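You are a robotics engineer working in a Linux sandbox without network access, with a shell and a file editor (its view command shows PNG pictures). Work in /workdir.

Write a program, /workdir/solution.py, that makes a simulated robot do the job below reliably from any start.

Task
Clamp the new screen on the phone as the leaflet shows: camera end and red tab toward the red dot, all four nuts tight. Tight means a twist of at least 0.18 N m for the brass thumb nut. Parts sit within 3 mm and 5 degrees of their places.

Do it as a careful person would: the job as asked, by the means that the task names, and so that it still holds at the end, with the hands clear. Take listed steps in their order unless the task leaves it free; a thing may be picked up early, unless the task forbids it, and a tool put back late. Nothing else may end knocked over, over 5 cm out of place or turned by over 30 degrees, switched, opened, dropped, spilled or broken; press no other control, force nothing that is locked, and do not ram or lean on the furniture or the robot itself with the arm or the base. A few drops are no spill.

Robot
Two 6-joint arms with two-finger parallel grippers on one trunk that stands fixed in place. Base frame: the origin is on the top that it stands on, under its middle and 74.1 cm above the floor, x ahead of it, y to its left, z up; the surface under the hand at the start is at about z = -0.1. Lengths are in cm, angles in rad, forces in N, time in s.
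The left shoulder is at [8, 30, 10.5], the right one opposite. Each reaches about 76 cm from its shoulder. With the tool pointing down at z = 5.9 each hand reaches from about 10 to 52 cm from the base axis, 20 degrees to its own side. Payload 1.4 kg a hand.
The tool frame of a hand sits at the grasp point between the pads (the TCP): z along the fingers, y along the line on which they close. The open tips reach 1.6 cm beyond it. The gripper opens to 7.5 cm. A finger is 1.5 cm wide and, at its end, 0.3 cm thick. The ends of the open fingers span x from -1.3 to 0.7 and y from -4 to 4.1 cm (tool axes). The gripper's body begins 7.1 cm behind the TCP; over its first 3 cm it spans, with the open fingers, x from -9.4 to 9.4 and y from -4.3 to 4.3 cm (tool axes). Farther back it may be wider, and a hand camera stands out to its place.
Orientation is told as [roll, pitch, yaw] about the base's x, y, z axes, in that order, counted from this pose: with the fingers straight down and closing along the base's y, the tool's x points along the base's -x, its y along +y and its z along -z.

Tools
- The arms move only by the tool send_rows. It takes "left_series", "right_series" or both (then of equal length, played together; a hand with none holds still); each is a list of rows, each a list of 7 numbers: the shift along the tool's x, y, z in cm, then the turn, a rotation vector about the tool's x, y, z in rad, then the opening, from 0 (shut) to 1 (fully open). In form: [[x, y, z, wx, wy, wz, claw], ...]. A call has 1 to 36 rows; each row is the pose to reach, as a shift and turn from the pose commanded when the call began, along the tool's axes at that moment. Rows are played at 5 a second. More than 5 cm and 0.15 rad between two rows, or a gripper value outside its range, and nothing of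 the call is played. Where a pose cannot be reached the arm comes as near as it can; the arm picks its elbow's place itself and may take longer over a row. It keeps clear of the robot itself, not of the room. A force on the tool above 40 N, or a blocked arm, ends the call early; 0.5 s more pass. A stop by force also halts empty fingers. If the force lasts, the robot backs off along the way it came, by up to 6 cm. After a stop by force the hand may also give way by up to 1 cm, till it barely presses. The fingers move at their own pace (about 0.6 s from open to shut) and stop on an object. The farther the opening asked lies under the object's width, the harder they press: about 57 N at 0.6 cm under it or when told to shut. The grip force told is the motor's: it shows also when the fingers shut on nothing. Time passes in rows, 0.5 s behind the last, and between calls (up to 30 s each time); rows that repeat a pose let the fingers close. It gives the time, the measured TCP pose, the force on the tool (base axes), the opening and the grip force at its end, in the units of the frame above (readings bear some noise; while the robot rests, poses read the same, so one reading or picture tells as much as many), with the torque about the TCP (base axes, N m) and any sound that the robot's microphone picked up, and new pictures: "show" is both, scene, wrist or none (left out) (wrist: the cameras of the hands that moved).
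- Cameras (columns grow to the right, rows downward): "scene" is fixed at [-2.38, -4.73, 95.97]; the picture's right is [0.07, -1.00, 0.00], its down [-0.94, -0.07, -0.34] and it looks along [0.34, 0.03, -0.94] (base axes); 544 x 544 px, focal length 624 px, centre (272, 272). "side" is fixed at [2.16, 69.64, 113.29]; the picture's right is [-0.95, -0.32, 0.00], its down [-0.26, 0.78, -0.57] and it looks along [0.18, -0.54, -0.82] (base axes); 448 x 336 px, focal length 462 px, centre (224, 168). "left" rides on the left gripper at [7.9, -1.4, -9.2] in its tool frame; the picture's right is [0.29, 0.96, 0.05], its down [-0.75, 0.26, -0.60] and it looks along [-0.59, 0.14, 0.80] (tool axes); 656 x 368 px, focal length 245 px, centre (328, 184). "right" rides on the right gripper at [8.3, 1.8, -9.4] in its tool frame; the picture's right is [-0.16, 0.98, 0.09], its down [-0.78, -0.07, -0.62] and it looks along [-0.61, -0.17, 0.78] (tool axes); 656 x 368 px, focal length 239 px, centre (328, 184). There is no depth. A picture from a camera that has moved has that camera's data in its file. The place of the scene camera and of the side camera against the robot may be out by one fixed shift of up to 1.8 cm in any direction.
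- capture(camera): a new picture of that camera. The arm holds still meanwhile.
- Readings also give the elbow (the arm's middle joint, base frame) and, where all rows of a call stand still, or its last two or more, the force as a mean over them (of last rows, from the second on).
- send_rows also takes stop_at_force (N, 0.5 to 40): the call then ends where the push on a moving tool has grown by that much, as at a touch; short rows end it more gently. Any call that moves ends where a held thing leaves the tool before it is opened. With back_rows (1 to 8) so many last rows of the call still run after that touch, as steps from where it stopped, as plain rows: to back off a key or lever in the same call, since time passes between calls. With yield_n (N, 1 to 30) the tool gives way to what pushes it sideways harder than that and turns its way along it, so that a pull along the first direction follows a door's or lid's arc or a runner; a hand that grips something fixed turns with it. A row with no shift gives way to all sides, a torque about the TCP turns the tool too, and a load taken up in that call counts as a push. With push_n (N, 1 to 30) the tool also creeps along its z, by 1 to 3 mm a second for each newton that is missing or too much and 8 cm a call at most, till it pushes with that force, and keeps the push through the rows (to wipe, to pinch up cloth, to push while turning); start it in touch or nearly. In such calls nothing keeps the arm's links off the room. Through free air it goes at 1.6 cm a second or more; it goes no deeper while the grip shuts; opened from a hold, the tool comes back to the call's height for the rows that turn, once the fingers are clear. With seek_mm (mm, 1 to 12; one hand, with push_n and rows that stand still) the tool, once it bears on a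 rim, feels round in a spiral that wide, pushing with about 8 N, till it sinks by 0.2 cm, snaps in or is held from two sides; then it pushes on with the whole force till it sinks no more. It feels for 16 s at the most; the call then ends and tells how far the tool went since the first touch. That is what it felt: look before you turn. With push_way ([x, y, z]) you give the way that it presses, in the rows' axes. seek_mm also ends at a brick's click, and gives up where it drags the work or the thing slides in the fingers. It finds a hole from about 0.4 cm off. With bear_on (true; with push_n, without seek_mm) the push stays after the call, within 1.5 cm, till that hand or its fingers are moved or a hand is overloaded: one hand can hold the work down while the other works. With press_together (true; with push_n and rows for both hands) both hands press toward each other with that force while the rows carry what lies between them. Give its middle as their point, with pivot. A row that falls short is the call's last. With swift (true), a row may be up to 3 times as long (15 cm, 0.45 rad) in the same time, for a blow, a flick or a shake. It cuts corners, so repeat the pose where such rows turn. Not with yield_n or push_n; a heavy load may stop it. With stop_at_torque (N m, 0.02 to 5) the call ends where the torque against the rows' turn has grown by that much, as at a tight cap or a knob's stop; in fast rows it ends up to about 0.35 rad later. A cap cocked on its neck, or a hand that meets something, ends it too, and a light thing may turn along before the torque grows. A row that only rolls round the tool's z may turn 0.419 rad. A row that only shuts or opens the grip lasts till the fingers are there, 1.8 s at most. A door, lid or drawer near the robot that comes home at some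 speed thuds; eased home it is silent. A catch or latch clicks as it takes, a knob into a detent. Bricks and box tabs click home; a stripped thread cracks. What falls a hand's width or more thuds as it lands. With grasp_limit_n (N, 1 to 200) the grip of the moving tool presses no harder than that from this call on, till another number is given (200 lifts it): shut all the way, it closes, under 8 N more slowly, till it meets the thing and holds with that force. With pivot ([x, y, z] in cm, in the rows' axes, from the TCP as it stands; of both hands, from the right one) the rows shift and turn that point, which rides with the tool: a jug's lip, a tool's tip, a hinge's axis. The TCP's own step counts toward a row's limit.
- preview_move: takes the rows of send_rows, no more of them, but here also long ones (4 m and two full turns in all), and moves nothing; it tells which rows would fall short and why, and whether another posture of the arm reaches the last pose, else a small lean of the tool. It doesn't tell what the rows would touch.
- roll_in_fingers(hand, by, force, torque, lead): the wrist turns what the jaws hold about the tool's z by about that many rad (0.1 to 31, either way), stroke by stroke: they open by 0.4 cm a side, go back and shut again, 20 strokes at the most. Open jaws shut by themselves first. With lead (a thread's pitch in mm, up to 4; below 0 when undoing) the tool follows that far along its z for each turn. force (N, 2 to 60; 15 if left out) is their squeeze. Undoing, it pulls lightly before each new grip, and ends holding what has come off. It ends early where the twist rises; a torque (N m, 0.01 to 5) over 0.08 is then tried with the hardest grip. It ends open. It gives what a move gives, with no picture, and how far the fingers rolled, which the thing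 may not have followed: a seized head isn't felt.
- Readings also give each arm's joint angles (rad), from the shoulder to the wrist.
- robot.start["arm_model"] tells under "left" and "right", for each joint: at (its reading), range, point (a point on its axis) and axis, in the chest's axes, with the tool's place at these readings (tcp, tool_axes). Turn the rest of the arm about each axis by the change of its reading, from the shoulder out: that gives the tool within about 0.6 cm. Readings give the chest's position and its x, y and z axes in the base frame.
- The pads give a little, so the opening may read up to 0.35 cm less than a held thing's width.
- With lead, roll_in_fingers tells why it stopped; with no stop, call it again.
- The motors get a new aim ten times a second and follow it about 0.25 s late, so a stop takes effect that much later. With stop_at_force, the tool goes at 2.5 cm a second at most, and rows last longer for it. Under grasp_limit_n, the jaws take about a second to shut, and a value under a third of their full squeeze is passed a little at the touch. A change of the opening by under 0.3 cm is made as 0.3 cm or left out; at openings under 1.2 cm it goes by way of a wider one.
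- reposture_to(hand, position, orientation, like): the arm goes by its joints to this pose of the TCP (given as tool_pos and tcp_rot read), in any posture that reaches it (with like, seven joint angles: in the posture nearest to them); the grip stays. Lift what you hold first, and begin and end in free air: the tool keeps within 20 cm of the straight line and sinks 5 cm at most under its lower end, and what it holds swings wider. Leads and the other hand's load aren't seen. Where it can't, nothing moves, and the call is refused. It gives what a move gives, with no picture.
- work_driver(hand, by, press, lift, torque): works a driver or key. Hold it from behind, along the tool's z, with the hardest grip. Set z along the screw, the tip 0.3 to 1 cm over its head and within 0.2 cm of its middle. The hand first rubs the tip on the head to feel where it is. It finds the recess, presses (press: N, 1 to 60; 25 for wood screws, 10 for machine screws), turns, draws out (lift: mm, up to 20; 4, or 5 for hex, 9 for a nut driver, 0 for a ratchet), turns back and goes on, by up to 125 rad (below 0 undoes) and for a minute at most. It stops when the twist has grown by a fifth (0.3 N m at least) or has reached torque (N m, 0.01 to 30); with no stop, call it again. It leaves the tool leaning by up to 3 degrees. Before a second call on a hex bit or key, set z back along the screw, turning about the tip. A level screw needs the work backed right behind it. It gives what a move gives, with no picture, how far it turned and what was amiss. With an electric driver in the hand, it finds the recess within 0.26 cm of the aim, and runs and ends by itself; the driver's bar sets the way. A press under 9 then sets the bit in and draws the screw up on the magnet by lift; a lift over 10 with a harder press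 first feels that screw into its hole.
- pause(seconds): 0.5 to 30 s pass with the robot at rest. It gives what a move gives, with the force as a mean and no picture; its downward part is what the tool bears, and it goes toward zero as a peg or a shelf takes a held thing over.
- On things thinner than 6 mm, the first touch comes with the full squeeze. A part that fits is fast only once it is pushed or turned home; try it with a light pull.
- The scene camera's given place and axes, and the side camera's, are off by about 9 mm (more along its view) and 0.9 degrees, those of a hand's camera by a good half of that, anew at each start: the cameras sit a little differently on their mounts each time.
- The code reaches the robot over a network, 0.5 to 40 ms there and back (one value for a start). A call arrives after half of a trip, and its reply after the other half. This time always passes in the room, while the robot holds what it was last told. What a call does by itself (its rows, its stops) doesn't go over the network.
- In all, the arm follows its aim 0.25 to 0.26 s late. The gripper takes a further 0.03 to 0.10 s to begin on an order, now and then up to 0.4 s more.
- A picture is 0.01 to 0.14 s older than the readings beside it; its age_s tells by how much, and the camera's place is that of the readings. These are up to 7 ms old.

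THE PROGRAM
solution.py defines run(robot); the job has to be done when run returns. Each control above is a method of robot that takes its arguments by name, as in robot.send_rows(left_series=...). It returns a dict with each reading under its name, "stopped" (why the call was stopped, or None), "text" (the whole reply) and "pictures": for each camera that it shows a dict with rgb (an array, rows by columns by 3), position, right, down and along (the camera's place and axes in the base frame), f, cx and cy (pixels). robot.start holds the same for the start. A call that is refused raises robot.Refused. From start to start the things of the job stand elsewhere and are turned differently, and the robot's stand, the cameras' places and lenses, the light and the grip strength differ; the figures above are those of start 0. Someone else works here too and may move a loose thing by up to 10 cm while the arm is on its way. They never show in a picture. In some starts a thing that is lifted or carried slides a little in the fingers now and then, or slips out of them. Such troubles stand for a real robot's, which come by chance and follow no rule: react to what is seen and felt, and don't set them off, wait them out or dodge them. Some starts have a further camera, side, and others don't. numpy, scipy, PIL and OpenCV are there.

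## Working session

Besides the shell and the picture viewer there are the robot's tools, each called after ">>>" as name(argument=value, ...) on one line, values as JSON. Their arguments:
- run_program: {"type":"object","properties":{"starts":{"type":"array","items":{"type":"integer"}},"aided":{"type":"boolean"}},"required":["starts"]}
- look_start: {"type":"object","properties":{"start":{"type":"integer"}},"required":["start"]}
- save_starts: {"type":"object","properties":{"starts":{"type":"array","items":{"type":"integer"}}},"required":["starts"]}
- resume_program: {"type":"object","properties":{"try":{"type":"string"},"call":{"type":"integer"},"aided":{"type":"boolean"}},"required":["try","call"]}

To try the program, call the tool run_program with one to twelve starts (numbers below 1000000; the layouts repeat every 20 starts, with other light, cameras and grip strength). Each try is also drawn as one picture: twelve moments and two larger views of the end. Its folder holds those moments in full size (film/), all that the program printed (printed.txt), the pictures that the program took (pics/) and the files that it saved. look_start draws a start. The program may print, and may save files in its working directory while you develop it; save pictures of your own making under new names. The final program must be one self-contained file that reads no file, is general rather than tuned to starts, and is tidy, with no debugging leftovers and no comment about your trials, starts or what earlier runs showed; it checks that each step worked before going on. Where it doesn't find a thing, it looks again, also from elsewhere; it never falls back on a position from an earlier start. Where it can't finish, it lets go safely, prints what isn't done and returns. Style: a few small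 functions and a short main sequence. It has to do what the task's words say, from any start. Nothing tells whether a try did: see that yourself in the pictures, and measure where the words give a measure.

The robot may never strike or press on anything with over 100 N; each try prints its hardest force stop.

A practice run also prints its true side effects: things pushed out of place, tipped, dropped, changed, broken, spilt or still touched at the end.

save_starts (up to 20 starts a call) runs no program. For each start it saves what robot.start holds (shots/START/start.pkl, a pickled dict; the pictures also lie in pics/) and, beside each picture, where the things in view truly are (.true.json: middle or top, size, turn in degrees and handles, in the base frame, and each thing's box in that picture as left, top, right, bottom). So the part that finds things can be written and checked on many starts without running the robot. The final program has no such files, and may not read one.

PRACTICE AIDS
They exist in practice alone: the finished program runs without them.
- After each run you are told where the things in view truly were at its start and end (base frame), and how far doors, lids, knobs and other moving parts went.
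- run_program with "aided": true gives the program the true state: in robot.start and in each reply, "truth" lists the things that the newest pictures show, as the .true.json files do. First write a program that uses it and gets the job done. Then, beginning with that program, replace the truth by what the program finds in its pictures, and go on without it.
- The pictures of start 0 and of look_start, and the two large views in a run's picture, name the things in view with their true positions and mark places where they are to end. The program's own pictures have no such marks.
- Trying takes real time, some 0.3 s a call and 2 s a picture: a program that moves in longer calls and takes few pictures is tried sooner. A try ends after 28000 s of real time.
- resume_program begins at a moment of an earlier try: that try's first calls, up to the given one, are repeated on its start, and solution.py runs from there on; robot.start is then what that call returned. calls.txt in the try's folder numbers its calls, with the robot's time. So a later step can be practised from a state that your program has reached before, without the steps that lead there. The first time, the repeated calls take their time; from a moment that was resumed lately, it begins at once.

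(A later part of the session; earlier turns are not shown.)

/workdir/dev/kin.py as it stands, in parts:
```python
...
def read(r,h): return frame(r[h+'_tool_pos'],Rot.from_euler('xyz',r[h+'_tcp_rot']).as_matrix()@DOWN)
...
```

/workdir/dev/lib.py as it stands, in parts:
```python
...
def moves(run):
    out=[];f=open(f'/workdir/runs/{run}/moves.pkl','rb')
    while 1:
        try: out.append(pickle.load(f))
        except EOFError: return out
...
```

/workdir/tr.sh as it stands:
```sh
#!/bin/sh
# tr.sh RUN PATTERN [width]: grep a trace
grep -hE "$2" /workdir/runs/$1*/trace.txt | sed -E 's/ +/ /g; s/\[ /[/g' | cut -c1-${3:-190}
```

>>> run_program(starts=[110,111,93,94,95,98,99,86], aided=true)

```text
start 110: the program ran to its end; ended at 401 s after 254 calls; force stops 0; side effects: pb guard tipped; pb guard was pushed out of place; picture: runs/042_start110/film.png
truly, at the start (base frame, cm): press base middle [25.0, -4.6, 3.0], turned -104.0 degrees; screenless phone middle [29.4, 11.2, 1.8], turned 164.0 degrees; red-tabbed screen middle [29.9, 21.7, 1.6], turned 171.0 degrees; orange press pad middle [40.4, 14.9, 0.5], turned -98.0 degrees; press plate middle [39.2, -11.8, 1.7], turned -104.0 degrees; white stop sleeve middle [15.4, -32.7, 1.3], turned 5.0 degrees; white stop sleeve middle [36.9, -33.6, 1.3], turned 31.0 degrees; white stop sleeve middle [28.2, -24.9, 1.3], turned 56.0 degrees; white stop sleeve middle [13.7, -0.3, 1.3], turned -3.0 degrees; brass thumb nut middle [2.9, -15.9, 0.7], turned -145.0 degrees; brass thumb nut middle [7.2, -9.1, 0.7], turned -58.0 degrees; brass thumb nut middle [18.7, -36.6, 0.7], turned 7.0 degrees; brass thumb nut middle [38.1, 2.4, 0.7], turned 4.0 degrees; charge gauge middle [35.1, 36.7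, 1.4], turned -102.0 degrees; green button middle [48.7, 34.6, 0.4], turned -73.0 degrees; red fuse middle [36.2, 42.1, 1.4], turned -102.0 degrees
truly, at the end (base frame, cm): press base middle [25.0, -4.6, 3.0], turned -104.0 degrees; screenless phone middle [25.1, -4.6, 2.5], turned -104.0 degrees; red-tabbed screen middle [25.0, -4.6, 3.0], turned -103.0 degrees; orange press pad middle [25.1, -4.7, 3.6], turned -104.0 degrees; press plate middle [39.2, -11.8, 1.7], turned -104.0 degrees; white stop sleeve middle [15.4, -32.7, 1.3], turned 5.0 degrees; white stop sleeve middle [36.9, -33.6, 1.3], turned 31.0 degrees; white stop sleeve middle [28.2, -24.9, 1.3], turned 56.0 degrees; white stop sleeve middle [13.7, -0.3, 1.3], turned -3.0 degrees; brass thumb nut middle [2.9, -15.9, 0.7], turned -145.0 degrees; brass thumb nut middle [7.2, -9.1, 0.7], turned -58.0 degrees; brass thumb nut middle [18.7, -36.6, 0.7], turned 7.0 degrees; brass thumb nut middle [38.1, 2.4, 0.7], turned 4.0 degrees; corner guard middle [32.1, 43.8, 1.0], turned -85.0 degrees; charging board middle [37.4, 48.1, 1.9], turned -102.0 degrees; charge gauge middle [35.1, 36.7, 1.4], turned -102.0 degrees
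Trying again, as DROP left the tool.
Trying again, as DROP left the tool.
Trying again, as DROP left the tool.
Trying again, as the pad does not lie in its seat.
The screen is clamped; the nuts are tight at N m.

start 111: the program ran to its end; ended at 304 s after 200 calls; force stops 0; side effects: pb gauge tipped; pb gauge was pushed out of place; picture: runs/042_start111/film.png
truly, at the start (base frame, cm): press base middle [23.0, -10.5, 2.2], turned -12.0 degrees; screenless phone middle [30.4, 11.1, 1.0], turned 167.0 degrees; red-tabbed screen middle [32.5, 18.7, 0.8], turned 173.0 degrees; orange press pad middle [48.0, 14.4, -0.3], turned -95.0 degrees; press plate middle [44.3, -5.9, 0.8], turned 84.0 degrees; white stop sleeve middle [39.4, -19.7, 0.5], turned 82.0 degrees; white stop sleeve middle [3.7, -15.4, 0.5], turned 46.0 degrees; white stop sleeve middle [36.2, -26.9, 0.5], turned -46.0 degrees; white stop sleeve middle [16.7, 4.9, 0.5], turned 141.0 degrees; brass thumb nut middle [36.4, -22.8, -0.2], turned -82.0 degrees; brass thumb nut middle [30.1, -26.3, -0.2], turned -172.0 degrees; brass thumb nut middle [31.2, -37.2, -0.2], turned 167.0 degrees; brass thumb nut middle [24.6, -27.7, -0.2], turned -152.0 degrees; charge gauge middle [34.8, 34.8, 0.6], turned -96.0 degrees; green button middle [48.2, 32.1, -0.4], turned -98.0 degrees; red fuse middle [35.4, 40.7, 0.6], turned -96.0 degrees
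truly, at the end (base frame, cm): press base middle [23.0, -10.5, 2.2], turned -12.0 degrees; screenless phone middle [23.0, -10.5, 1.6], turned -12.0 degrees; red-tabbed screen middle [23.0, -10.5, 2.1], turned -12.0 degrees; orange press pad middle [23.0, -10.5, 2.8], turned -12.0 degrees; press plate middle [44.3, -5.9, 0.8], turned 84.0 degrees; white stop sleeve middle [39.4, -19.7, 0.5], turned 82.0 degrees; white stop sleeve middle [3.7, -15.4, 0.5], turned 46.0 degrees; white stop sleeve middle [36.2, -26.9, 0.5], turned -46.0 degrees; white stop sleeve middle [16.7, 4.9, 0.5], turned 141.0 degrees; brass thumb nut middle [36.4, -22.8, -0.2], turned -82.0 degrees; brass thumb nut middle [30.1, -26.3, -0.2], turned -172.0 degrees; brass thumb nut middle [31.2, -37.2, -0.2], turned 167.0 degrees; brass thumb nut middle [24.6, -27.7, -0.2], turned -152.0 degrees; corner guard middle [31.7, 38.9, 0.1], turned -75.0 degrees; corner guard middle [23.9, 33.3, 0.1], turned -137.0 degrees; red fuse middle [35.4, 40.7, 0.6], turned -96.0 degrees
Trying again, as DROP left the tool.
Trying again, as DROP left the tool.
Trying again, as DROP left the tool.
The screen is clamped; the nuts are tight at N m.

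start 93: the program crashed; ended at 900 s after 664 calls; force stops 0; side effects: sp base is still touched; sp screen was dropped, not set down; picture: runs/042_start93/film.png
truly, at the start (base frame, cm): press base middle [19.8, -4.0, 2.0], turned -174.0 degrees; screenless phone middle [19.0, 22.7, 1.1], turned -162.0 degrees; red-tabbed screen middle [20.9, 31.5, 0.9], turned -173.0 degrees; orange press pad middle [31.1, 26.5, -0.3], turned -91.0 degrees; press plate middle [37.2, 9.6, 0.8], turned -87.0 degrees; white stop sleeve middle [33.8, -22.6, 0.5], turned 49.0 degrees; white stop sleeve middle [40.2, -16.7, 0.5], turned 117.0 degrees; white stop sleeve middle [20.5, -26.1, 0.5], turned -65.0 degrees; white stop sleeve middle [40.0, -10.9, 0.5], turned -45.0 degrees; brass thumb nut middle [11.5, -19.3, -0.1], turned 36.0 degrees; brass thumb nut middle [24.1, -20.3, -0.1], turned -178.0 degrees; brass thumb nut middle [32.9, -12.3, -0.1], turned -55.0 degrees; brass thumb nut middle [16.6, -25.5, -0.1], turned 170.0 degrees; green button middle [32.4, 52.8, -0.3], turned -32.0 degrees; screen press leaflet middle [54.8, 5.4, 11.8], turned -86.0 degrees; corner guard middle [14.6, 46.3, 0.2], turned -125.0 degrees
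truly, at the end (base frame, cm): press base middle [19.7, -3.9, 2.0], turned -175.0 degrees; screenless phone middle [19.8, -3.9, 1.5], turned -175.0 degrees; red-tabbed screen middle [20.0, 4.7, -0.6], turned -175.0 degrees; orange press pad middle [31.1, 26.5, -0.3], turned -91.0 degrees; press plate middle [37.2, 9.6, 0.8], turned -87.0 degrees; white stop sleeve middle [33.8, -22.6, 0.5], turned 49.0 degrees; white stop sleeve middle [40.2, -16.7, 0.5], turned 117.0 degrees; white stop sleeve middle [20.5, -26.1, 0.5], turned -65.0 degrees; white stop sleeve middle [40.0, -10.9, 0.5], turned -45.0 degrees; brass thumb nut middle [11.5, -19.3, -0.1], turned 36.0 degrees; brass thumb nut middle [24.1, -20.3, -0.1], turned -178.0 degrees; brass thumb nut middle [32.9, -12.3, -0.1], turned -55.0 degrees; brass thumb nut middle [16.6, -25.5, -0.1], turned 170.0 degrees; screen press leaflet middle [54.8, 5.4, 11.8], turned -86.0 degrees; corner guard middle [14.6, 46.3, 0.2], turned -125.0 degrees; charge gauge middle [20.7, 46.9, 0.7], turned -87.0 degrees
Trying again, as DROP left the tool.
Trying again, as DROP left the tool.
Trying again, as something holds the left arm back.
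Trying again, as something holds the right arm back.
Trying again, as the fingers miss the screen.
Trying again, as the fingers miss the screen.
Trying again, as no screen is to be seen.
Trying again, as the fingers miss the screen.
Trying again, as something holds the left arm back.
Trying again, as the screen needs another grip.
Trying again, as the fingers miss the screen.
Trying again, as no screen is to be seen.
Trying again, as the screen is not where it was.
Trying again, as the fingers miss the screen.
Traceback (most recent call last):
  File "solution.py", line 1479, in run
    persist(room, *steps[0][1:])
    ~~~~~~~^^^^^^^^^^^^^^^^^^^^^
  File "solution.py", line 1462, in persist
    if step(room, *arguments):
       ~~~~^^^^^^^^^^^^^^^^^^
  File "solution.py", line 1551, in bring
    return True if kind in (SLEEVE, PLATE, NUT) else _bring(room, kind)
                                                     ~~~~~~^^^^^^^^^^^^
  File "solution.py", line 1352, in bring
    pick(room, kind, move)
    ~~~~^^^^^^^^^^^^^^^^^^
  File "solution.py", line 1214, in pick
    held = grasp(room, arm, kind, pose, grip)
  File "solution.py", line 1192, in grasp
    arm.grip(0, kind.force, 6)
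    ~~~~~~~~^^^^^^^^^^^^^^^^^^
  File "solution.py", line 691, in grip
    self.send([rest] * rows, **({"grasp_limit_n": force} if force else {}))
    ~~~~~~~~~^^^^^^^^^^^^^^^^^^^^^^^^^^^^^^^^^^^^^^^^^^^^^^^^^^^^^^^^^^^^^^
  File "solution.py", line 1545, in send
    _send(self, aims, **o)
    ~~~~~^^^^^^^^^^^^^^^^^
  File "solution.py", line 586, in send
    trace_move(self)  #DEV
    ~~~~~~~~~~^^^^^^
  File "solution.py", line 1496, in trace_move
    if TR['t'] > TR.get('cap', 2600): raise SystemError('dev time cap')
                                      ^^^^^^^^^^^^^^^^^^^^^^^^^^^^^^^^^
SystemError: dev time cap

start 94: the program ran to its end; ended at 301 s after 190 calls; force stops 0; side effects: none; picture: runs/042_start94/film.png
truly, at the start (base frame, cm): press base middle [22.4, -0.8, 2.1], turned 12.0 degrees; screenless phone middle [31.5, 23.1, 1.1], turned -166.0 degrees; red-tabbed screen middle [26.8, 33.9, 0.9], turned -179.0 degrees; orange press pad middle [47.1, 25.8, -0.2], turned -91.0 degrees; press plate middle [47.4, 3.6, 0.8], turned -177.0 degrees; white stop sleeve middle [46.4, -8.9, 0.5], turned -41.0 degrees; white stop sleeve middle [52.1, -10.8, 0.5], turned -121.0 degrees; white stop sleeve middle [22.5, -11.1, 0.5], turned 52.0 degrees; white stop sleeve middle [38.9, -20.5, 0.5], turned -67.0 degrees; brass thumb nut middle [23.8, -21.7, -0.1], turned -82.0 degrees; brass thumb nut middle [31.7, 8.9, -0.1], turned 70.0 degrees; brass thumb nut middle [29.0, -16.1, -0.1], turned 125.0 degrees; brass thumb nut middle [35.7, -13.2, -0.1], turned 42.0 degrees; green button middle [35.6, 45.7, -0.2], turned -92.0 degrees; torch block middle [34.7, 53.3, 0.1], turned 133.0 degrees; lamp lens middle [45.9, 55.7, -0.2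], turned -123.0 degrees
truly, at the end (base frame, cm): press base middle [22.4, -0.8, 2.1], turned 12.0 degrees; screenless phone middle [22.4, -0.8, 1.6], turned 12.0 degrees; red-tabbed screen middle [22.3, -0.8, 2.0], turned 12.0 degrees; orange press pad middle [22.5, -0.8, 2.6], turned 12.0 degrees; press plate middle [47.4, 3.6, 0.8], turned -177.0 degrees; white stop sleeve middle [46.4, -8.9, 0.5], turned -41.0 degrees; white stop sleeve middle [52.1, -10.8, 0.5], turned -121.0 degrees; white stop sleeve middle [22.5, -11.1, 0.5], turned 52.0 degrees; white stop sleeve middle [38.9, -20.5, 0.5], turned -67.0 degrees; brass thumb nut middle [23.8, -21.7, -0.1], turned -82.0 degrees; brass thumb nut middle [31.7, 8.9, -0.1], turned 70.0 degrees; brass thumb nut middle [29.0, -16.1, -0.1], turned 125.0 degrees; brass thumb nut middle [35.7, -13.2, -0.1], turned 42.0 degrees; charge gauge middle [29.0, 49.6, 0.6], turned -84.0 degrees; red fuse middle [28.5, 54.7, 0.6], turned -84.0 degrees; torch block middle [34.7, 53.3, 0.1], turned 133.0 degrees
Trying again, as DROP left the tool.
Trying again, as the phone needs another grip.
Trying again, as DROP left the tool.
Trying again, as DROP left the tool.
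The screen is clamped; the nuts are tight at N m.

start 95: the program ran to its end; ended at 744 s after 388 calls; force stops 0; side effects: none; picture: runs/042_start95/film.png
truly, at the start (base frame, cm): press base middle [19.7, -0.9, 2.1], turned 92.0 degrees; screenless phone middle [21.6, 19.1, 1.2], turned 179.0 degrees; red-tabbed screen middle [19.7, 30.5, 1.0], turned -158.0 degrees; orange press pad middle [36.6, 28.1, -0.2], turned -58.0 degrees; press plate middle [37.1, -2.3, 0.8], turned 97.0 degrees; white stop sleeve middle [6.5, -13.7, 0.6], turned -44.0 degrees; white stop sleeve middle [30.5, 17.9, 0.6], turned 149.0 degrees; white stop sleeve middle [10.0, -10.5, 0.6], turned 127.0 degrees; white stop sleeve middle [12.5, -22.3, 0.6], turned 136.0 degrees; brass thumb nut middle [4.4, 7.7, -0.1], turned 160.0 degrees; brass thumb nut middle [27.5, -16.7, -0.1], turned 84.0 degrees; brass thumb nut middle [40.6, -14.4, -0.1], turned 46.0 degrees; brass thumb nut middle [30.2, -26.9, -0.1], turned -37.0 degrees; green button middle [32.5, 47.9, -0.2], turned -117.0 degrees; screen press leaflet middle [56.3, 7.1, 12.3], turned -83.0 degrees; charge gauge middle [19.4, 45.4, 0.7], turned -83.0 degrees
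truly, at the end (base frame, cm): press base middle [19.7, -0.9, 2.1], turned 93.0 degrees; screenless phone middle [19.7, -1.0, 1.6], turned 92.0 degrees; red-tabbed screen middle [19.7, -0.9, 2.0], turned 93.0 degrees; orange press pad middle [21.0, 14.6, -0.2], turned 4.0 degrees; press plate middle [37.1, -2.3, 0.8], turned 97.0 degrees; white stop sleeve middle [6.5, -13.7, 0.6], turned -44.0 degrees; white stop sleeve middle [30.5, 17.9, 0.6], turned 149.0 degrees; white stop sleeve middle [10.0, -10.5, 0.6], turned 127.0 degrees; white stop sleeve middle [12.5, -22.3, 0.6], turned 136.0 degrees; brass thumb nut middle [4.4, 7.7, -0.1], turned 160.0 degrees; brass thumb nut middle [27.5, -16.7, -0.1], turned 84.0 degrees; brass thumb nut middle [40.6, -14.4, -0.1], turned 46.0 degrees; brass thumb nut middle [30.2, -26.9, -0.1], turned -37.0 degrees; red fuse middle [18.8, 50.8, 0.7], turned -83.0 degrees; charge gauge middle [19.4, 45.4, 0.7], turned -83.0 degrees; torch block middle [25.6, 51.8, 0.2], turned -177.0 degrees
Trying again, as DROP left the tool.
Trying again, as DROP left the tool.
Trying again, as the right arm was stopped (stopped in row 4 (right hand): the held thing left the tool; the commanded pose is now the measured one).
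Trying again, as DROP left the tool.
Trying again, as the fingers miss the pad.
Trying again, as the fingers miss the pad.
Trying again, as the fingers miss the pad.
Trying again, as the fingers miss the pad.
Trying again, as the fingers miss the pad.
Trying again, as the fingers miss the pad.
Trying again, as the pad needs another grip.
Trying again, as no pad is to be seen.
Trying again, as the fingers miss the pad.
Trying again, as the fingers miss the pad.
Trying again, as the fingers miss the pad.
Trying again, as the fingers miss the pad.
Giving up, as the fingers miss the pad. Not done: placing the pad, placing the sleeves, placing the plate, placing the nuts.

start 98: the program ran to its end; ended at 348 s after 327 calls; force stops 0; side effects: none; picture: runs/042_start98/film.png
truly, at the start (base frame, cm): press base middle [31.7, 10.4, 2.9], turned -87.0 degrees; screenless phone middle [29.5, 28.5, 1.8], turned 180.0 degrees; red-tabbed screen middle [26.7, 37.2, 1.6], turned 174.0 degrees; orange press pad middle [43.9, 37.4, 0.5], turned -47.0 degrees; press plate middle [47.1, 12.6, 1.6], turned 92.0 degrees; white stop sleeve middle [21.7, 11.2, 1.3], turned 65.0 degrees; white stop sleeve middle [16.1, 22.7, 1.3], turned -25.0 degrees; white stop sleeve middle [34.8, -8.7, 1.3], turned 52.0 degrees; white stop sleeve middle [38.5, -19.6, 1.3], turned -98.0 degrees; brass thumb nut middle [17.8, -1.1, 0.6], turned 98.0 degrees; brass thumb nut middle [47.6, -16.3, 0.6], turned 176.0 degrees; brass thumb nut middle [19.9, -9.7, 0.6], turned -83.0 degrees; brass thumb nut middle [35.8, -13.8, 0.6], turned -7.0 degrees; green button middle [41.0, 52.0, 0.4], turned -51.0 degrees; screen press leaflet middle [64.5, 14.2, 12.5], turned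 -84.0 degrees; lamp lens middle [45.0, 61.5, 0.5], turned -88.0 degrees
truly, at the end (base frame, cm): press base middle [31.7, 10.4, 2.9], turned -87.0 degrees; screenless phone middle [31.7, 10.4, 2.4], turned -87.0 degrees; red-tabbed screen middle [31.7, 10.4, 2.9], turned -87.0 degrees; orange press pad middle [31.5, 10.4, 3.5], turned -87.0 degrees; press plate middle [47.1, 12.6, 1.6], turned 92.0 degrees; white stop sleeve middle [22.4, 17.1, 1.3], turned -105.0 degrees; white stop sleeve middle [16.1, 22.7, 1.3], turned -25.0 degrees; white stop sleeve middle [34.8, -8.7, 1.3], turned 52.0 degrees; white stop sleeve middle [38.5, -19.6, 1.3], turned -98.0 degrees; brass thumb nut middle [17.8, -1.1, 0.6], turned 98.0 degrees; brass thumb nut middle [47.6, -16.3, 0.6], turned 176.0 degrees; brass thumb nut middle [19.9, -9.7, 0.6], turned -83.0 degrees; brass thumb nut middle [35.8, -13.8, 0.6], turned -7.0 degrees; corner guard middle [22.8, 52.0, 1.0], turned -109.0 degrees; charge gauge middle [28.4, 53.7, 1.3], turned -84.0 degrees; torch block middle [33.7, 57.8, 0.8], turned 149.0 degrees
Trying again, as something holds the right arm back.
Trying again, as DROP left the tool.
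Trying again, as DROP left the tool.
Trying again, as DROP left the tool.
The screen is clamped; the nuts are tight at N m.

start 99: the program crashed; ended at 901 s after 933 calls; force stops 0; side effects: sp screen is still touched; picture: runs/042_start99/film.png
truly, at the start (base frame, cm): press base middle [22.6, 9.9, 2.6], turned -92.0 degrees; screenless phone middle [21.0, 25.5, 1.5], turned -178.0 degrees; red-tabbed screen middle [22.2, 34.7, 1.3], turned 167.0 degrees; orange press pad middle [37.6, 26.8, 0.2], turned -65.0 degrees; press plate middle [36.9, 8.7, 1.3], turned -98.0 degrees; white stop sleeve middle [23.1, -9.3, 1.0], turned 68.0 degrees; white stop sleeve middle [12.3, -9.4, 1.0], turned 97.0 degrees; white stop sleeve middle [10.1, 6.2, 1.0], turned -10.0 degrees; white stop sleeve middle [7.3, -7.2, 1.0], turned -166.0 degrees; brass thumb nut middle [29.5, -4.2, 0.3], turned -138.0 degrees; brass thumb nut middle [13.8, -5.2, 0.3], turned 97.0 degrees; brass thumb nut middle [20.8, -3.8, 0.3], turned -164.0 degrees; brass thumb nut middle [34.5, -7.0, 0.3], turned 161.0 degrees; green button middle [34.4, 45.0, 0.2], turned -77.0 degrees; torch block middle [37.3, 53.1, 0.4], turned -165.0 degrees; screen press leaflet middle [54.8, 6.8, 12.2], turned -93.0 degrees
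truly, at the end (base frame, cm): press base middle [22.6, 9.9, 2.6], turned -92.0 degrees; screenless phone middle [22.4, 10.7, 2.9], turned -89.0 degrees; red-tabbed screen middle [22.5, 9.9, 3.8], turned -92.0 degrees; orange press pad middle [37.6, 26.8, 0.2], turned -65.0 degrees; press plate middle [36.9, 8.7, 1.3], turned -98.0 degrees; white stop sleeve middle [23.1, -9.3, 1.0], turned 68.0 degrees; white stop sleeve middle [12.3, -9.4, 1.0], turned 97.0 degrees; white stop sleeve middle [10.1, 6.2, 1.0], turned -10.0 degrees; white stop sleeve middle [7.3, -7.2, 1.0], turned -166.0 degrees; brass thumb nut middle [29.5, -4.2, 0.3], turned -138.0 degrees; brass thumb nut middle [13.8, -5.2, 0.3], turned 97.0 degrees; brass thumb nut middle [20.8, -3.8, 0.3], turned -164.0 degrees; brass thumb nut middle [34.5, -7.0, 0.3], turned 161.0 degrees; screen press leaflet middle [54.8, 6.8, 12.2], turned -93.0 degrees; green button middle [34.4, 45.0, 0.2], turned -77.0 degrees; corner guard middle [17.5, 47.5, 0.7], turned -135.0 degrees
Trying again, as DROP left the tool.
Trying again, as DROP left the tool.
Trying again, as DROP left the tool.
Trying again, as the screen does not go in.
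Trying again, as the screen does not go in.
Trying again, as the screen does not go in.
Trying again, as the screen does not go in.
Trying again, as the screen does not go in.
Trying again, as the screen does not go in.
Traceback (most recent call last):
  File "solution.py", line 1479, in run
    persist(room, *steps[0][1:])
    ~~~~~~~^^^^^^^^^^^^^^^^^^^^^
  File "solution.py", line 1462, in persist
    if step(room, *arguments):
       ~~~~^^^^^^^^^^^^^^^^^^
  File "solution.py", line 1551, in bring
    return True if kind in (SLEEVE, PLATE, NUT) else _bring(room, kind)
                                                     ~~~~~~^^^^^^^^^^^^
  File "solution.py", line 1355, in bring
    released = put_in(room, arm, move)
  File "solution.py", line 1302, in put_in
    arm.poise(aim_at_seat(room, arm, seat), 0.7)
    ~~~~~~~~~^^^^^^^^^^^^^^^^^^^^^^^^^^^^^^^^^^^
  File "solution.py", line 660, in poise
    self.creep(self.pose(goal))
    ~~~~~~~~~~^^^^^^^^^^^^^^^^^
  File "solution.py", line 637, in creep
    self.nudge(step, 1 + int(norm(miss[:3]) / 0.5 + norm(miss[3:]) / 0.08))
    ~~~~~~~~~~^^^^^^^^^^^^^^^^^^^^^^^^^^^^^^^^^^^^^^^^^^^^^^^^^^^^^^^^^^^^^
  File "solution.py", line 632, in nudge
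    self.send([self.joints + lead + way * abs(step) * min(1, k / rows) for k in range(1, rows + 2)])
    ~~~~~~~~~^^^^^^^^^^^^^^^^^^^^^^^^^^^^^^^^^^^^^^^^^^^^^^^^^^^^^^^^^^^^^^^^^^^^^^^^^^^^^^^^^^^^^^^
  File "solution.py", line 1545, in send
    _send(self, aims, **o)
    ~~~~~^^^^^^^^^^^^^^^^^
  File "solution.py", line 586, in send
    trace_move(self)  #DEV
    ~~~~~~~~~~^^^^^^
  File "solution.py", line 1496, in trace_move
    if TR['t'] > TR.get('cap', 2600): raise SystemError('dev time cap')
                                      ^^^^^^^^^^^^^^^^^^^^^^^^^^^^^^^^^
SystemError: dev time cap

start 86: the program ran to its end; ended at 656 s after 430 calls; force stops 0; side effects: none; picture: runs/042_start86/film.png
truly, at the start (base frame, cm): press base middle [28.2, 2.4, 2.4], turned -107.0 degrees; screenless phone middle [51.3, 25.6, -0.3], turned -101.0 degrees; red-tabbed screen middle [33.4, 30.3, 1.0], turned 171.0 degrees; orange press pad middle [32.2, 21.3, 1.4], turned 179.0 degrees; press plate middle [44.2, 2.1, 1.1], turned -103.0 degrees; white stop sleeve middle [10.3, -13.0, 0.7], turned 29.0 degrees; white stop sleeve middle [55.3, -25.1, 0.7], turned -69.0 degrees; white stop sleeve middle [23.9, -18.7, 0.7], turned -136.0 degrees; white stop sleeve middle [26.0, -11.7, 0.7], turned -13.0 degrees; brass thumb nut middle [21.1, -16.1, 0.1], turned 178.0 degrees; brass thumb nut middle [11.9, 8.1, 0.1], turned 130.0 degrees; brass thumb nut middle [15.2, -0.6, 0.1], turned 72.0 degrees; brass thumb nut middle [27.5, -23.1, 0.1], turned -47.0 degrees; green button middle [47.2, 39.6, -0.2], turned -80.0 degrees; charge gauge middle [39.3, 44.7, 0.7], turned -103.0 degrees; corner guard middle [29.1, 40.0, 0.4], turned -108.0 degrees
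truly, at the end (base frame, cm): press base middle [28.2, 2.4, 2.4], turned -107.0 degrees; screenless phone middle [28.3, 2.5, 1.9], turned -107.0 degrees; red-tabbed screen middle [28.2, 2.4, 2.4], turned -107.0 degrees; orange press pad middle [28.2, 2.5, 3.0], turned 73.0 degrees; press plate middle [44.2, 2.1, 1.1], turned -103.0 degrees; white stop sleeve middle [10.3, -13.0, 0.7], turned 29.0 degrees; white stop sleeve middle [55.3, -25.1, 0.7], turned -69.0 degrees; white stop sleeve middle [23.9, -18.7, 0.7], turned -136.0 degrees; white stop sleeve middle [26.0, -11.7, 0.7], turned -13.0 degrees; brass thumb nut middle [21.1, -16.1, 0.1], turned 178.0 degrees; brass thumb nut middle [11.9, 8.1, 0.1], turned 130.0 degrees; brass thumb nut middle [15.2, -0.6, 0.1], turned 72.0 degrees; brass thumb nut middle [27.5, -23.1, 0.1], turned -47.0 degrees; corner guard middle [28.2, 54.5, 0.4], turned -108.0 degrees; corner guard middle [29.1, 40.0, 0.4], turned -108.0 degrees; charge gauge middle [39.3, 44.7, 0.7], turned -103.0 degrees
Trying again, as DROP left the tool.
Trying again, as DROP left the tool.
Trying again, as DROP left the tool.
Trying again, as no screen is to be seen.
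Trying again, as no screen is to be seen.
The screen is clamped; the nuts are tight at N m.
```

```bash
cd /workdir
echo 95; ./tr.sh 042_start95 '' 130 | sed -n '/PLAN pad/,$p' | grep -A1 ' down ' | head -9
echo 98; ./tr.sh 042_start98 '' 150 | grep -B5 -m1 TROUBLE
for s in 110 111; do echo $s; ./tr.sh 042_start$s '' 150 | grep -E -B1 'DROP|PLAN|detour' | grep -vE 'direct|sweep|^--|held|TROUBLE' | sed -E 's/ lag.*//' | head -16; done
```

```text
95
[171 239s] down 0 [-0.24 0.55 -0.37 4.74 1.08 -3.84]
[172 241s] mv l [37.65 28.21 1.53] lag [6 12 7 -9 10 -8] F [1.0, 1.1, 1.7] w 5.27 5.0 
--
[189 269s] down 0 [-3.57 2.59 13.64 6.16 -20.27 11.39]
[190 271s] mv r [21.81 14.93 3.63] lag [-6 14 6 7 8 7] F [0.1, -1.2, 0.9] w 4.62 0.1 
--
[201 296s] down 0 [0.35 -0.04 11.72 -9.32 -4.49 2.26]
[202 297s] mv r [22.55 15.4 3.71] lag [-5 13 8 10 11 -3] F [0.8, 1.7, 1.4] w 4.6 0.0 
--
98
[3 6s] sweep leaflet [(1.0, [63.8, 15.5]), (0.69, [65.5, 17.2]), (0.68, [72.8, 36.5]), (0.61, [63.5, 18.5]), (0.63, [64.8, 6.5]), (0.63, [70.2, 19.0])
[4 6s] sweep base [(0.96, [30.5, 12.0])]
[5 6s] scale 1.032 [30.5 12. 1. ]
[6 6s] calibrated 0.938 [2.72 6.06 2.79 -3.08 -0.3 -0.83]
[7 12s] mv r [32.69 15.24 12.33] lag [1 127 -209 129 -14 -10] F [-2.0, -3.9, -0.8] w 7.5 0.0 
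[7 12s] TROUBLE something holds the right arm back 
110
[0 0s] ===== get_bearings
[0 0s] detour -1.222 1.5 [array([33.99, 29.41, 10.55])]
[14 24s] mv r [30.45 -34.83 11.77]
[14 24s] detour -1.128 1.5 [array([33.88, 27.44, 10.66])]
[21 38s] detour -1.193 1.5 [array([33.97, 28.74, 10.77])]
[23 46s] PLAN phone 4.406 right 0.2 ([29.1, 11.2], 47, -1.3) ([24.4, -4.6], 31, 0.4) (0, 0, 0.6)
[33 63s] mv r [24.89 -2.11 10.43]
[39 72s] PLAN phone 9.889 left 0.2 ([25.5, -2.4], 38, -1.1) ([24.4, -4.6], 39, -0.7) (0, 0, 0.6)
[39 72s] detour -0.093 1.5 [array([23.28, 52.03, 10.77])]
[66 104s] detour -1.135 1.5 [array([33.89, 27.49, 10.82])]
[68 112s] PLAN screen 9.706 left 0 ([29.6, 21.9], 25, 0.2) ([16.0, 12.0], 21, 1.4) None
[85 134s] PLAN screen 4.378 left 0 ([15.8, 12.2], 20, -1.7) ([24.3, -4.6], 39, -0.7) (0, 0, 1.3)
[97 153s] mv l [18.12 8.27 10.42]
[101 153s] detour -1.046 1.5 [array([33.91, 27.72, 10.82])]
[132 222s] mv r [30.54 -34.77 12.09]
[132 222s] detour -1.203 1.5 [array([34. , 30. , 10.82])]
111
[0 0s] ===== get_bearings
[0 0s] detour -1.221 1.5 [array([33.99, 29.4 , 10.55])]
[14 23s] mv r [30.37 -34.97 11.71]
[14 23s] detour -1.056 1.5 [array([33.75, 26.23, 10.27])]
[21 38s] PLAN phone 10.195 right 0.2 ([30.0, 11.6], 48, 1.9) ([22.7, -10.2], 26, -1.1) (0, 0, 0.6)
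[21 38s] detour -1.126 1.5 [array([33.87, 27.32, 10.33])]
[34 67s] mv r [24.76 -3.96 10.02]
[41 75s] PLAN phone 31.907 left 0 ([24.7, -3.7], 39, 1.8) ([34.0, 30.0], 28, -0.2) None
[41 75s] detour -0.186 1.5 [array([23.27, 52.04, 10.33])]
[63 109s] PLAN phone 6.825 left 0.2 ([33.7, 30.0], 28, -0.4) ([22.7, -10.2], 43, 1.0) (0, 0, 0.6)
[90 141s] detour -1.08 1.5 [array([33.77, 26.46, 10.22])]
[92 149s] PLAN screen 9.896 left 0 ([32.0, 19.4], 28, 0.3) ([28.0, 3.0], 35, 0.8) None
[111 173s] PLAN screen 5.28 right 0 ([28.0, 3.0], 40, -1.1) ([22.9, -10.1], 26, 2.1) (0, 0, 1.3)
[111 173s] detour -1.251 1.5 [array([34. , 30.11, 10.22])]
[123 197s] mv r [26.18 -2.57 9.96]
[130 205s] PLAN screen 19.028 right 0 ([26.1, -2.8], 34, 0.2) ([22.9, -10.1], 26, 2.1) (0, 0, 1.3)
```

```bash
cd /workdir && echo 95; ./tr.sh 042_start95 '^\[(17[3-9]|18[0-9]) ' 135 | grep -vE 'sweep (pl|sl|nu)|direct|====' | sed -E 's/ F \[.*\] w/ w/' | head -24
echo 99; ./tr.sh 042_start99 'PLAN scr|see scr| down |TROUBLE|SEATED' 140 | sed -n '/SEATED/,/not go in/p' | tail -12
echo 110; ./tr.sh 042_start110 'PLAN|TROUBLE|SEATED' 140 | tail -9
cat > /tmp/t.py <<'E'
exec(open('/workdir/dev/lib.py').read())
for run in sorted(glob.glob('runs/039*')+glob.glob('runs/042*')+glob.glob('runs/035*70')+glob.glob('runs/035*83')):
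    M=moves(run[5:]);D=np.array([m[6][1]@(m[2]-m[3]) for m in M]);p,r=norm(D[:,:3],axis=1),norm(D[:,3:],axis=1)
    print(run[5:8]+run[14:],f'{p.max():.1f}@{M[p.argmax()][0]} {r.max():.2f}@{M[r.argmax()][0]}',end='; ')
E
python3 /tmp/t.py
```

```text
95
[173 243s] mv l [37.42 28.3 4.07] lag [4 -29 -21 18 0 3] w 5.27 5.0 
[174 243s] held 0.892 110 [0.71 -0.2 4.73 1.27 0.93 -2.75] 5.617 [([36.4, 28.1, 2.7], -58.0, 1)]
[175 247s] mv l [21.96 15.37 2.99] lag [8 8 14 -20 -5 22] w 5.27 5.4 
[176 248s] mv l [22.05 15.14 2.72] lag [13 8 20 -28 -14 19] w 5.27 5.1 
[177 249s] mv l [22.02 15.17 2.74] lag [18 20 34 -46 -19 21] w 5.29 5.1 
[178 250s] mv l [22.02 15.17 2.74] lag [17 24 35 -45 -28 21] w 5.29 5.8 
[178 250s] laid 1.515
[179 251s] mv l [22.19 14.66 2.75] lag [4 15 10 6 5 0] w 6.28 0.1 
[180 252s] mv l [22.07 14.71 6.49] lag [-1 -17 -20 18 0 1] w 6.3 0.1 
[181 252s] sweep pad []
[181 252s] PLAN pad 3.998 right 0.2 ([22.1, 15.2], 48, -1.1) ([21.1, -0.8], 33, 0.5) (0, 0, 1.55)
[181 252s] detour -0.439 1.5 [array([26.95, 31.46, 10.96])]
[182 258s] mv l [20.66 48.68 11.72] lag [-5 4 -16 6 -14 4] w 6.3 0.0 
[183 263s] mv r [21.23 15.11 7.39] lag [5 26 1 -2 15 20] w 7.03 0.0 
[184 263s] see pad 0.978 153 [0.98] [3.47 -2.22 -7.4 5.53 -7.24 -13.66] [([21.0, 14.6, -0.2], 4.0, 0)]
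[185 265s] mv r [21.71 14.86 4.27] lag [-7 -24 12 -15 18 16] w 7.03 0.0 
[186 265s] see pad 0.985 154 [0.98] [-0.52 -0.04 -1.7 0.5 2.17 -2.32] [([21.0, 14.6, -0.2], 4.0, 0)]
[187 266s] mv r [21.69 14.62 3.64] lag [-14 -3 20 -50 19 -10] w 7.01 0.1 
[188 268s] mv r [21.67 14.61 3.71] lag [-16 38 26 -57 37 0] w 7.01 0.0 
[189 269s] mv r [21.64 14.63 3.74] lag [-17 58 32 -60 45 17] w 7.01 0.0 
[189 269s] down 0 [-3.57 2.59 13.64 6.16 -20.27 11.39]
99
[212 237s] TROUBLE DROP left the tool 
[218 246s] PLAN screen 3.185 left 0.2 ([22.4, 9.9], 26, -0.7) ([22.2, 9.9], 26, -0.7) (0, 0, 1.3)
[220 254s] see screen 0.915 135 [0.92] [0.03 -1.87 3.77 -7.11 0.78 7.05] [([22.6, 9.9, 2.6], -92.0, 0)]
[222 255s] see screen 0.867 133 [0.87] [0.55 -0.43 -0.17 3.12 0.25 -1.85] [([22.6, 9.9, 2.6], -92.0, 0)]
[223 257s] down 0 [0.19 -0.92 -0.64 2.79 2.44 -0.09]
[228 262s] TROUBLE DROP left the tool 
[234 273s] PLAN screen 9.113 left 0.2 ([22.4, 10.4], 26, -0.7) ([22.2, 9.9], 26, -0.7) (0, 0, 1.3)
[236 280s] see screen 0.764 117 [0.76] [3.05 -3.52 13.88 -7.93 57.62 53.22] [([22.5, 10.3, 3.3], -89.0, 7)]
[238 282s] see screen 0.722 88 [0.72] [-12.24 -0.36 0.41 -4.78 -1.97 -22.71] [([22.5, 10.3, 3.3], -89.0, 7)]
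[239 283s] down 0 [-0.23 -0.02 0.99 0.27 -7.65 8.29]
[242 288s] down 0.33 [-0.1 -0.62 -1.86 4.09 -3.44 0.51]
[303 346s] TROUBLE the screen does not go in 
110
[163 280s] PLAN screen 5.735 left 0.4 ([27.9, 30.0], 22, -0.4) ([24.3, -4.6], 39, -0.7) (0, 0, 1.3)
[180 305s] TROUBLE DROP left the tool 
[186 313s] PLAN screen 5.947 left 0 ([26.5, 30.1], 20, -0.4) ([24.3, -4.6], 39, -0.7) (0, 0, 1.3)
[210 342s] SEATED screen 0.894 134 [-0.35 -0.42 0.71] 0.003 [([25.0, -4.5, 3.0], -103.0, 0)]
[211 342s] PLAN pad 4.727 left 0 ([39.3, 14.8], 37, -1.2) ([24.3, -4.7], 39, -0.7) (0, 0, 1.55)
[228 364s] SEATED pad 0.865 141 [-2.65 -1.58 2.93] 0.036 [([24.9, -4.3, 3.9], -103.0, 2)]
[228 364s] TROUBLE the pad does not lie in its seat 
[230 370s] PLAN pad 7.913 right 0 ([24.2, -4.4], 31, 0.4) ([24.3, -4.7], 31, 0.4) (0, 0, 1.55)
[253 397s] SEATED pad 0.839 141 [1.23 0.98 0.67] 0.003 [([25.1, -4.7, 3.6], -104.0, 0)]
03570 4.2@1275 0.09@1097; 03583 12.7@420 0.49@420; 03969 3.0@80 0.10@80; 03970 2.7@704 0.06@659; 03981 2.2@892 0.06@539; 03983 2.6@568 0.07@295; 03984 2.7@418 0.07@111; 03985 3.1@438 0.08@589; 03987 2.6@100 0.07@314; 03990 2.6@737 0.06@121; 03991 2.4@491 0.07@371; 03992 2.4@380 0.08@581; 03996 2.5@435 0.06@467; 03997 2.3@460 0.08@503; 042110 4.5@170 0.16@170; 042111 3.0@69 0.08@70; 04286 2.0@51 0.05@425; 04293 4.8@663 0.18@662; 04294 2.6@124 0.08@57; 04295 3.8@189 0.06@189; 04298 2.1@281 0.06@281; 04299 2.8@383 0.10@383; 
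```

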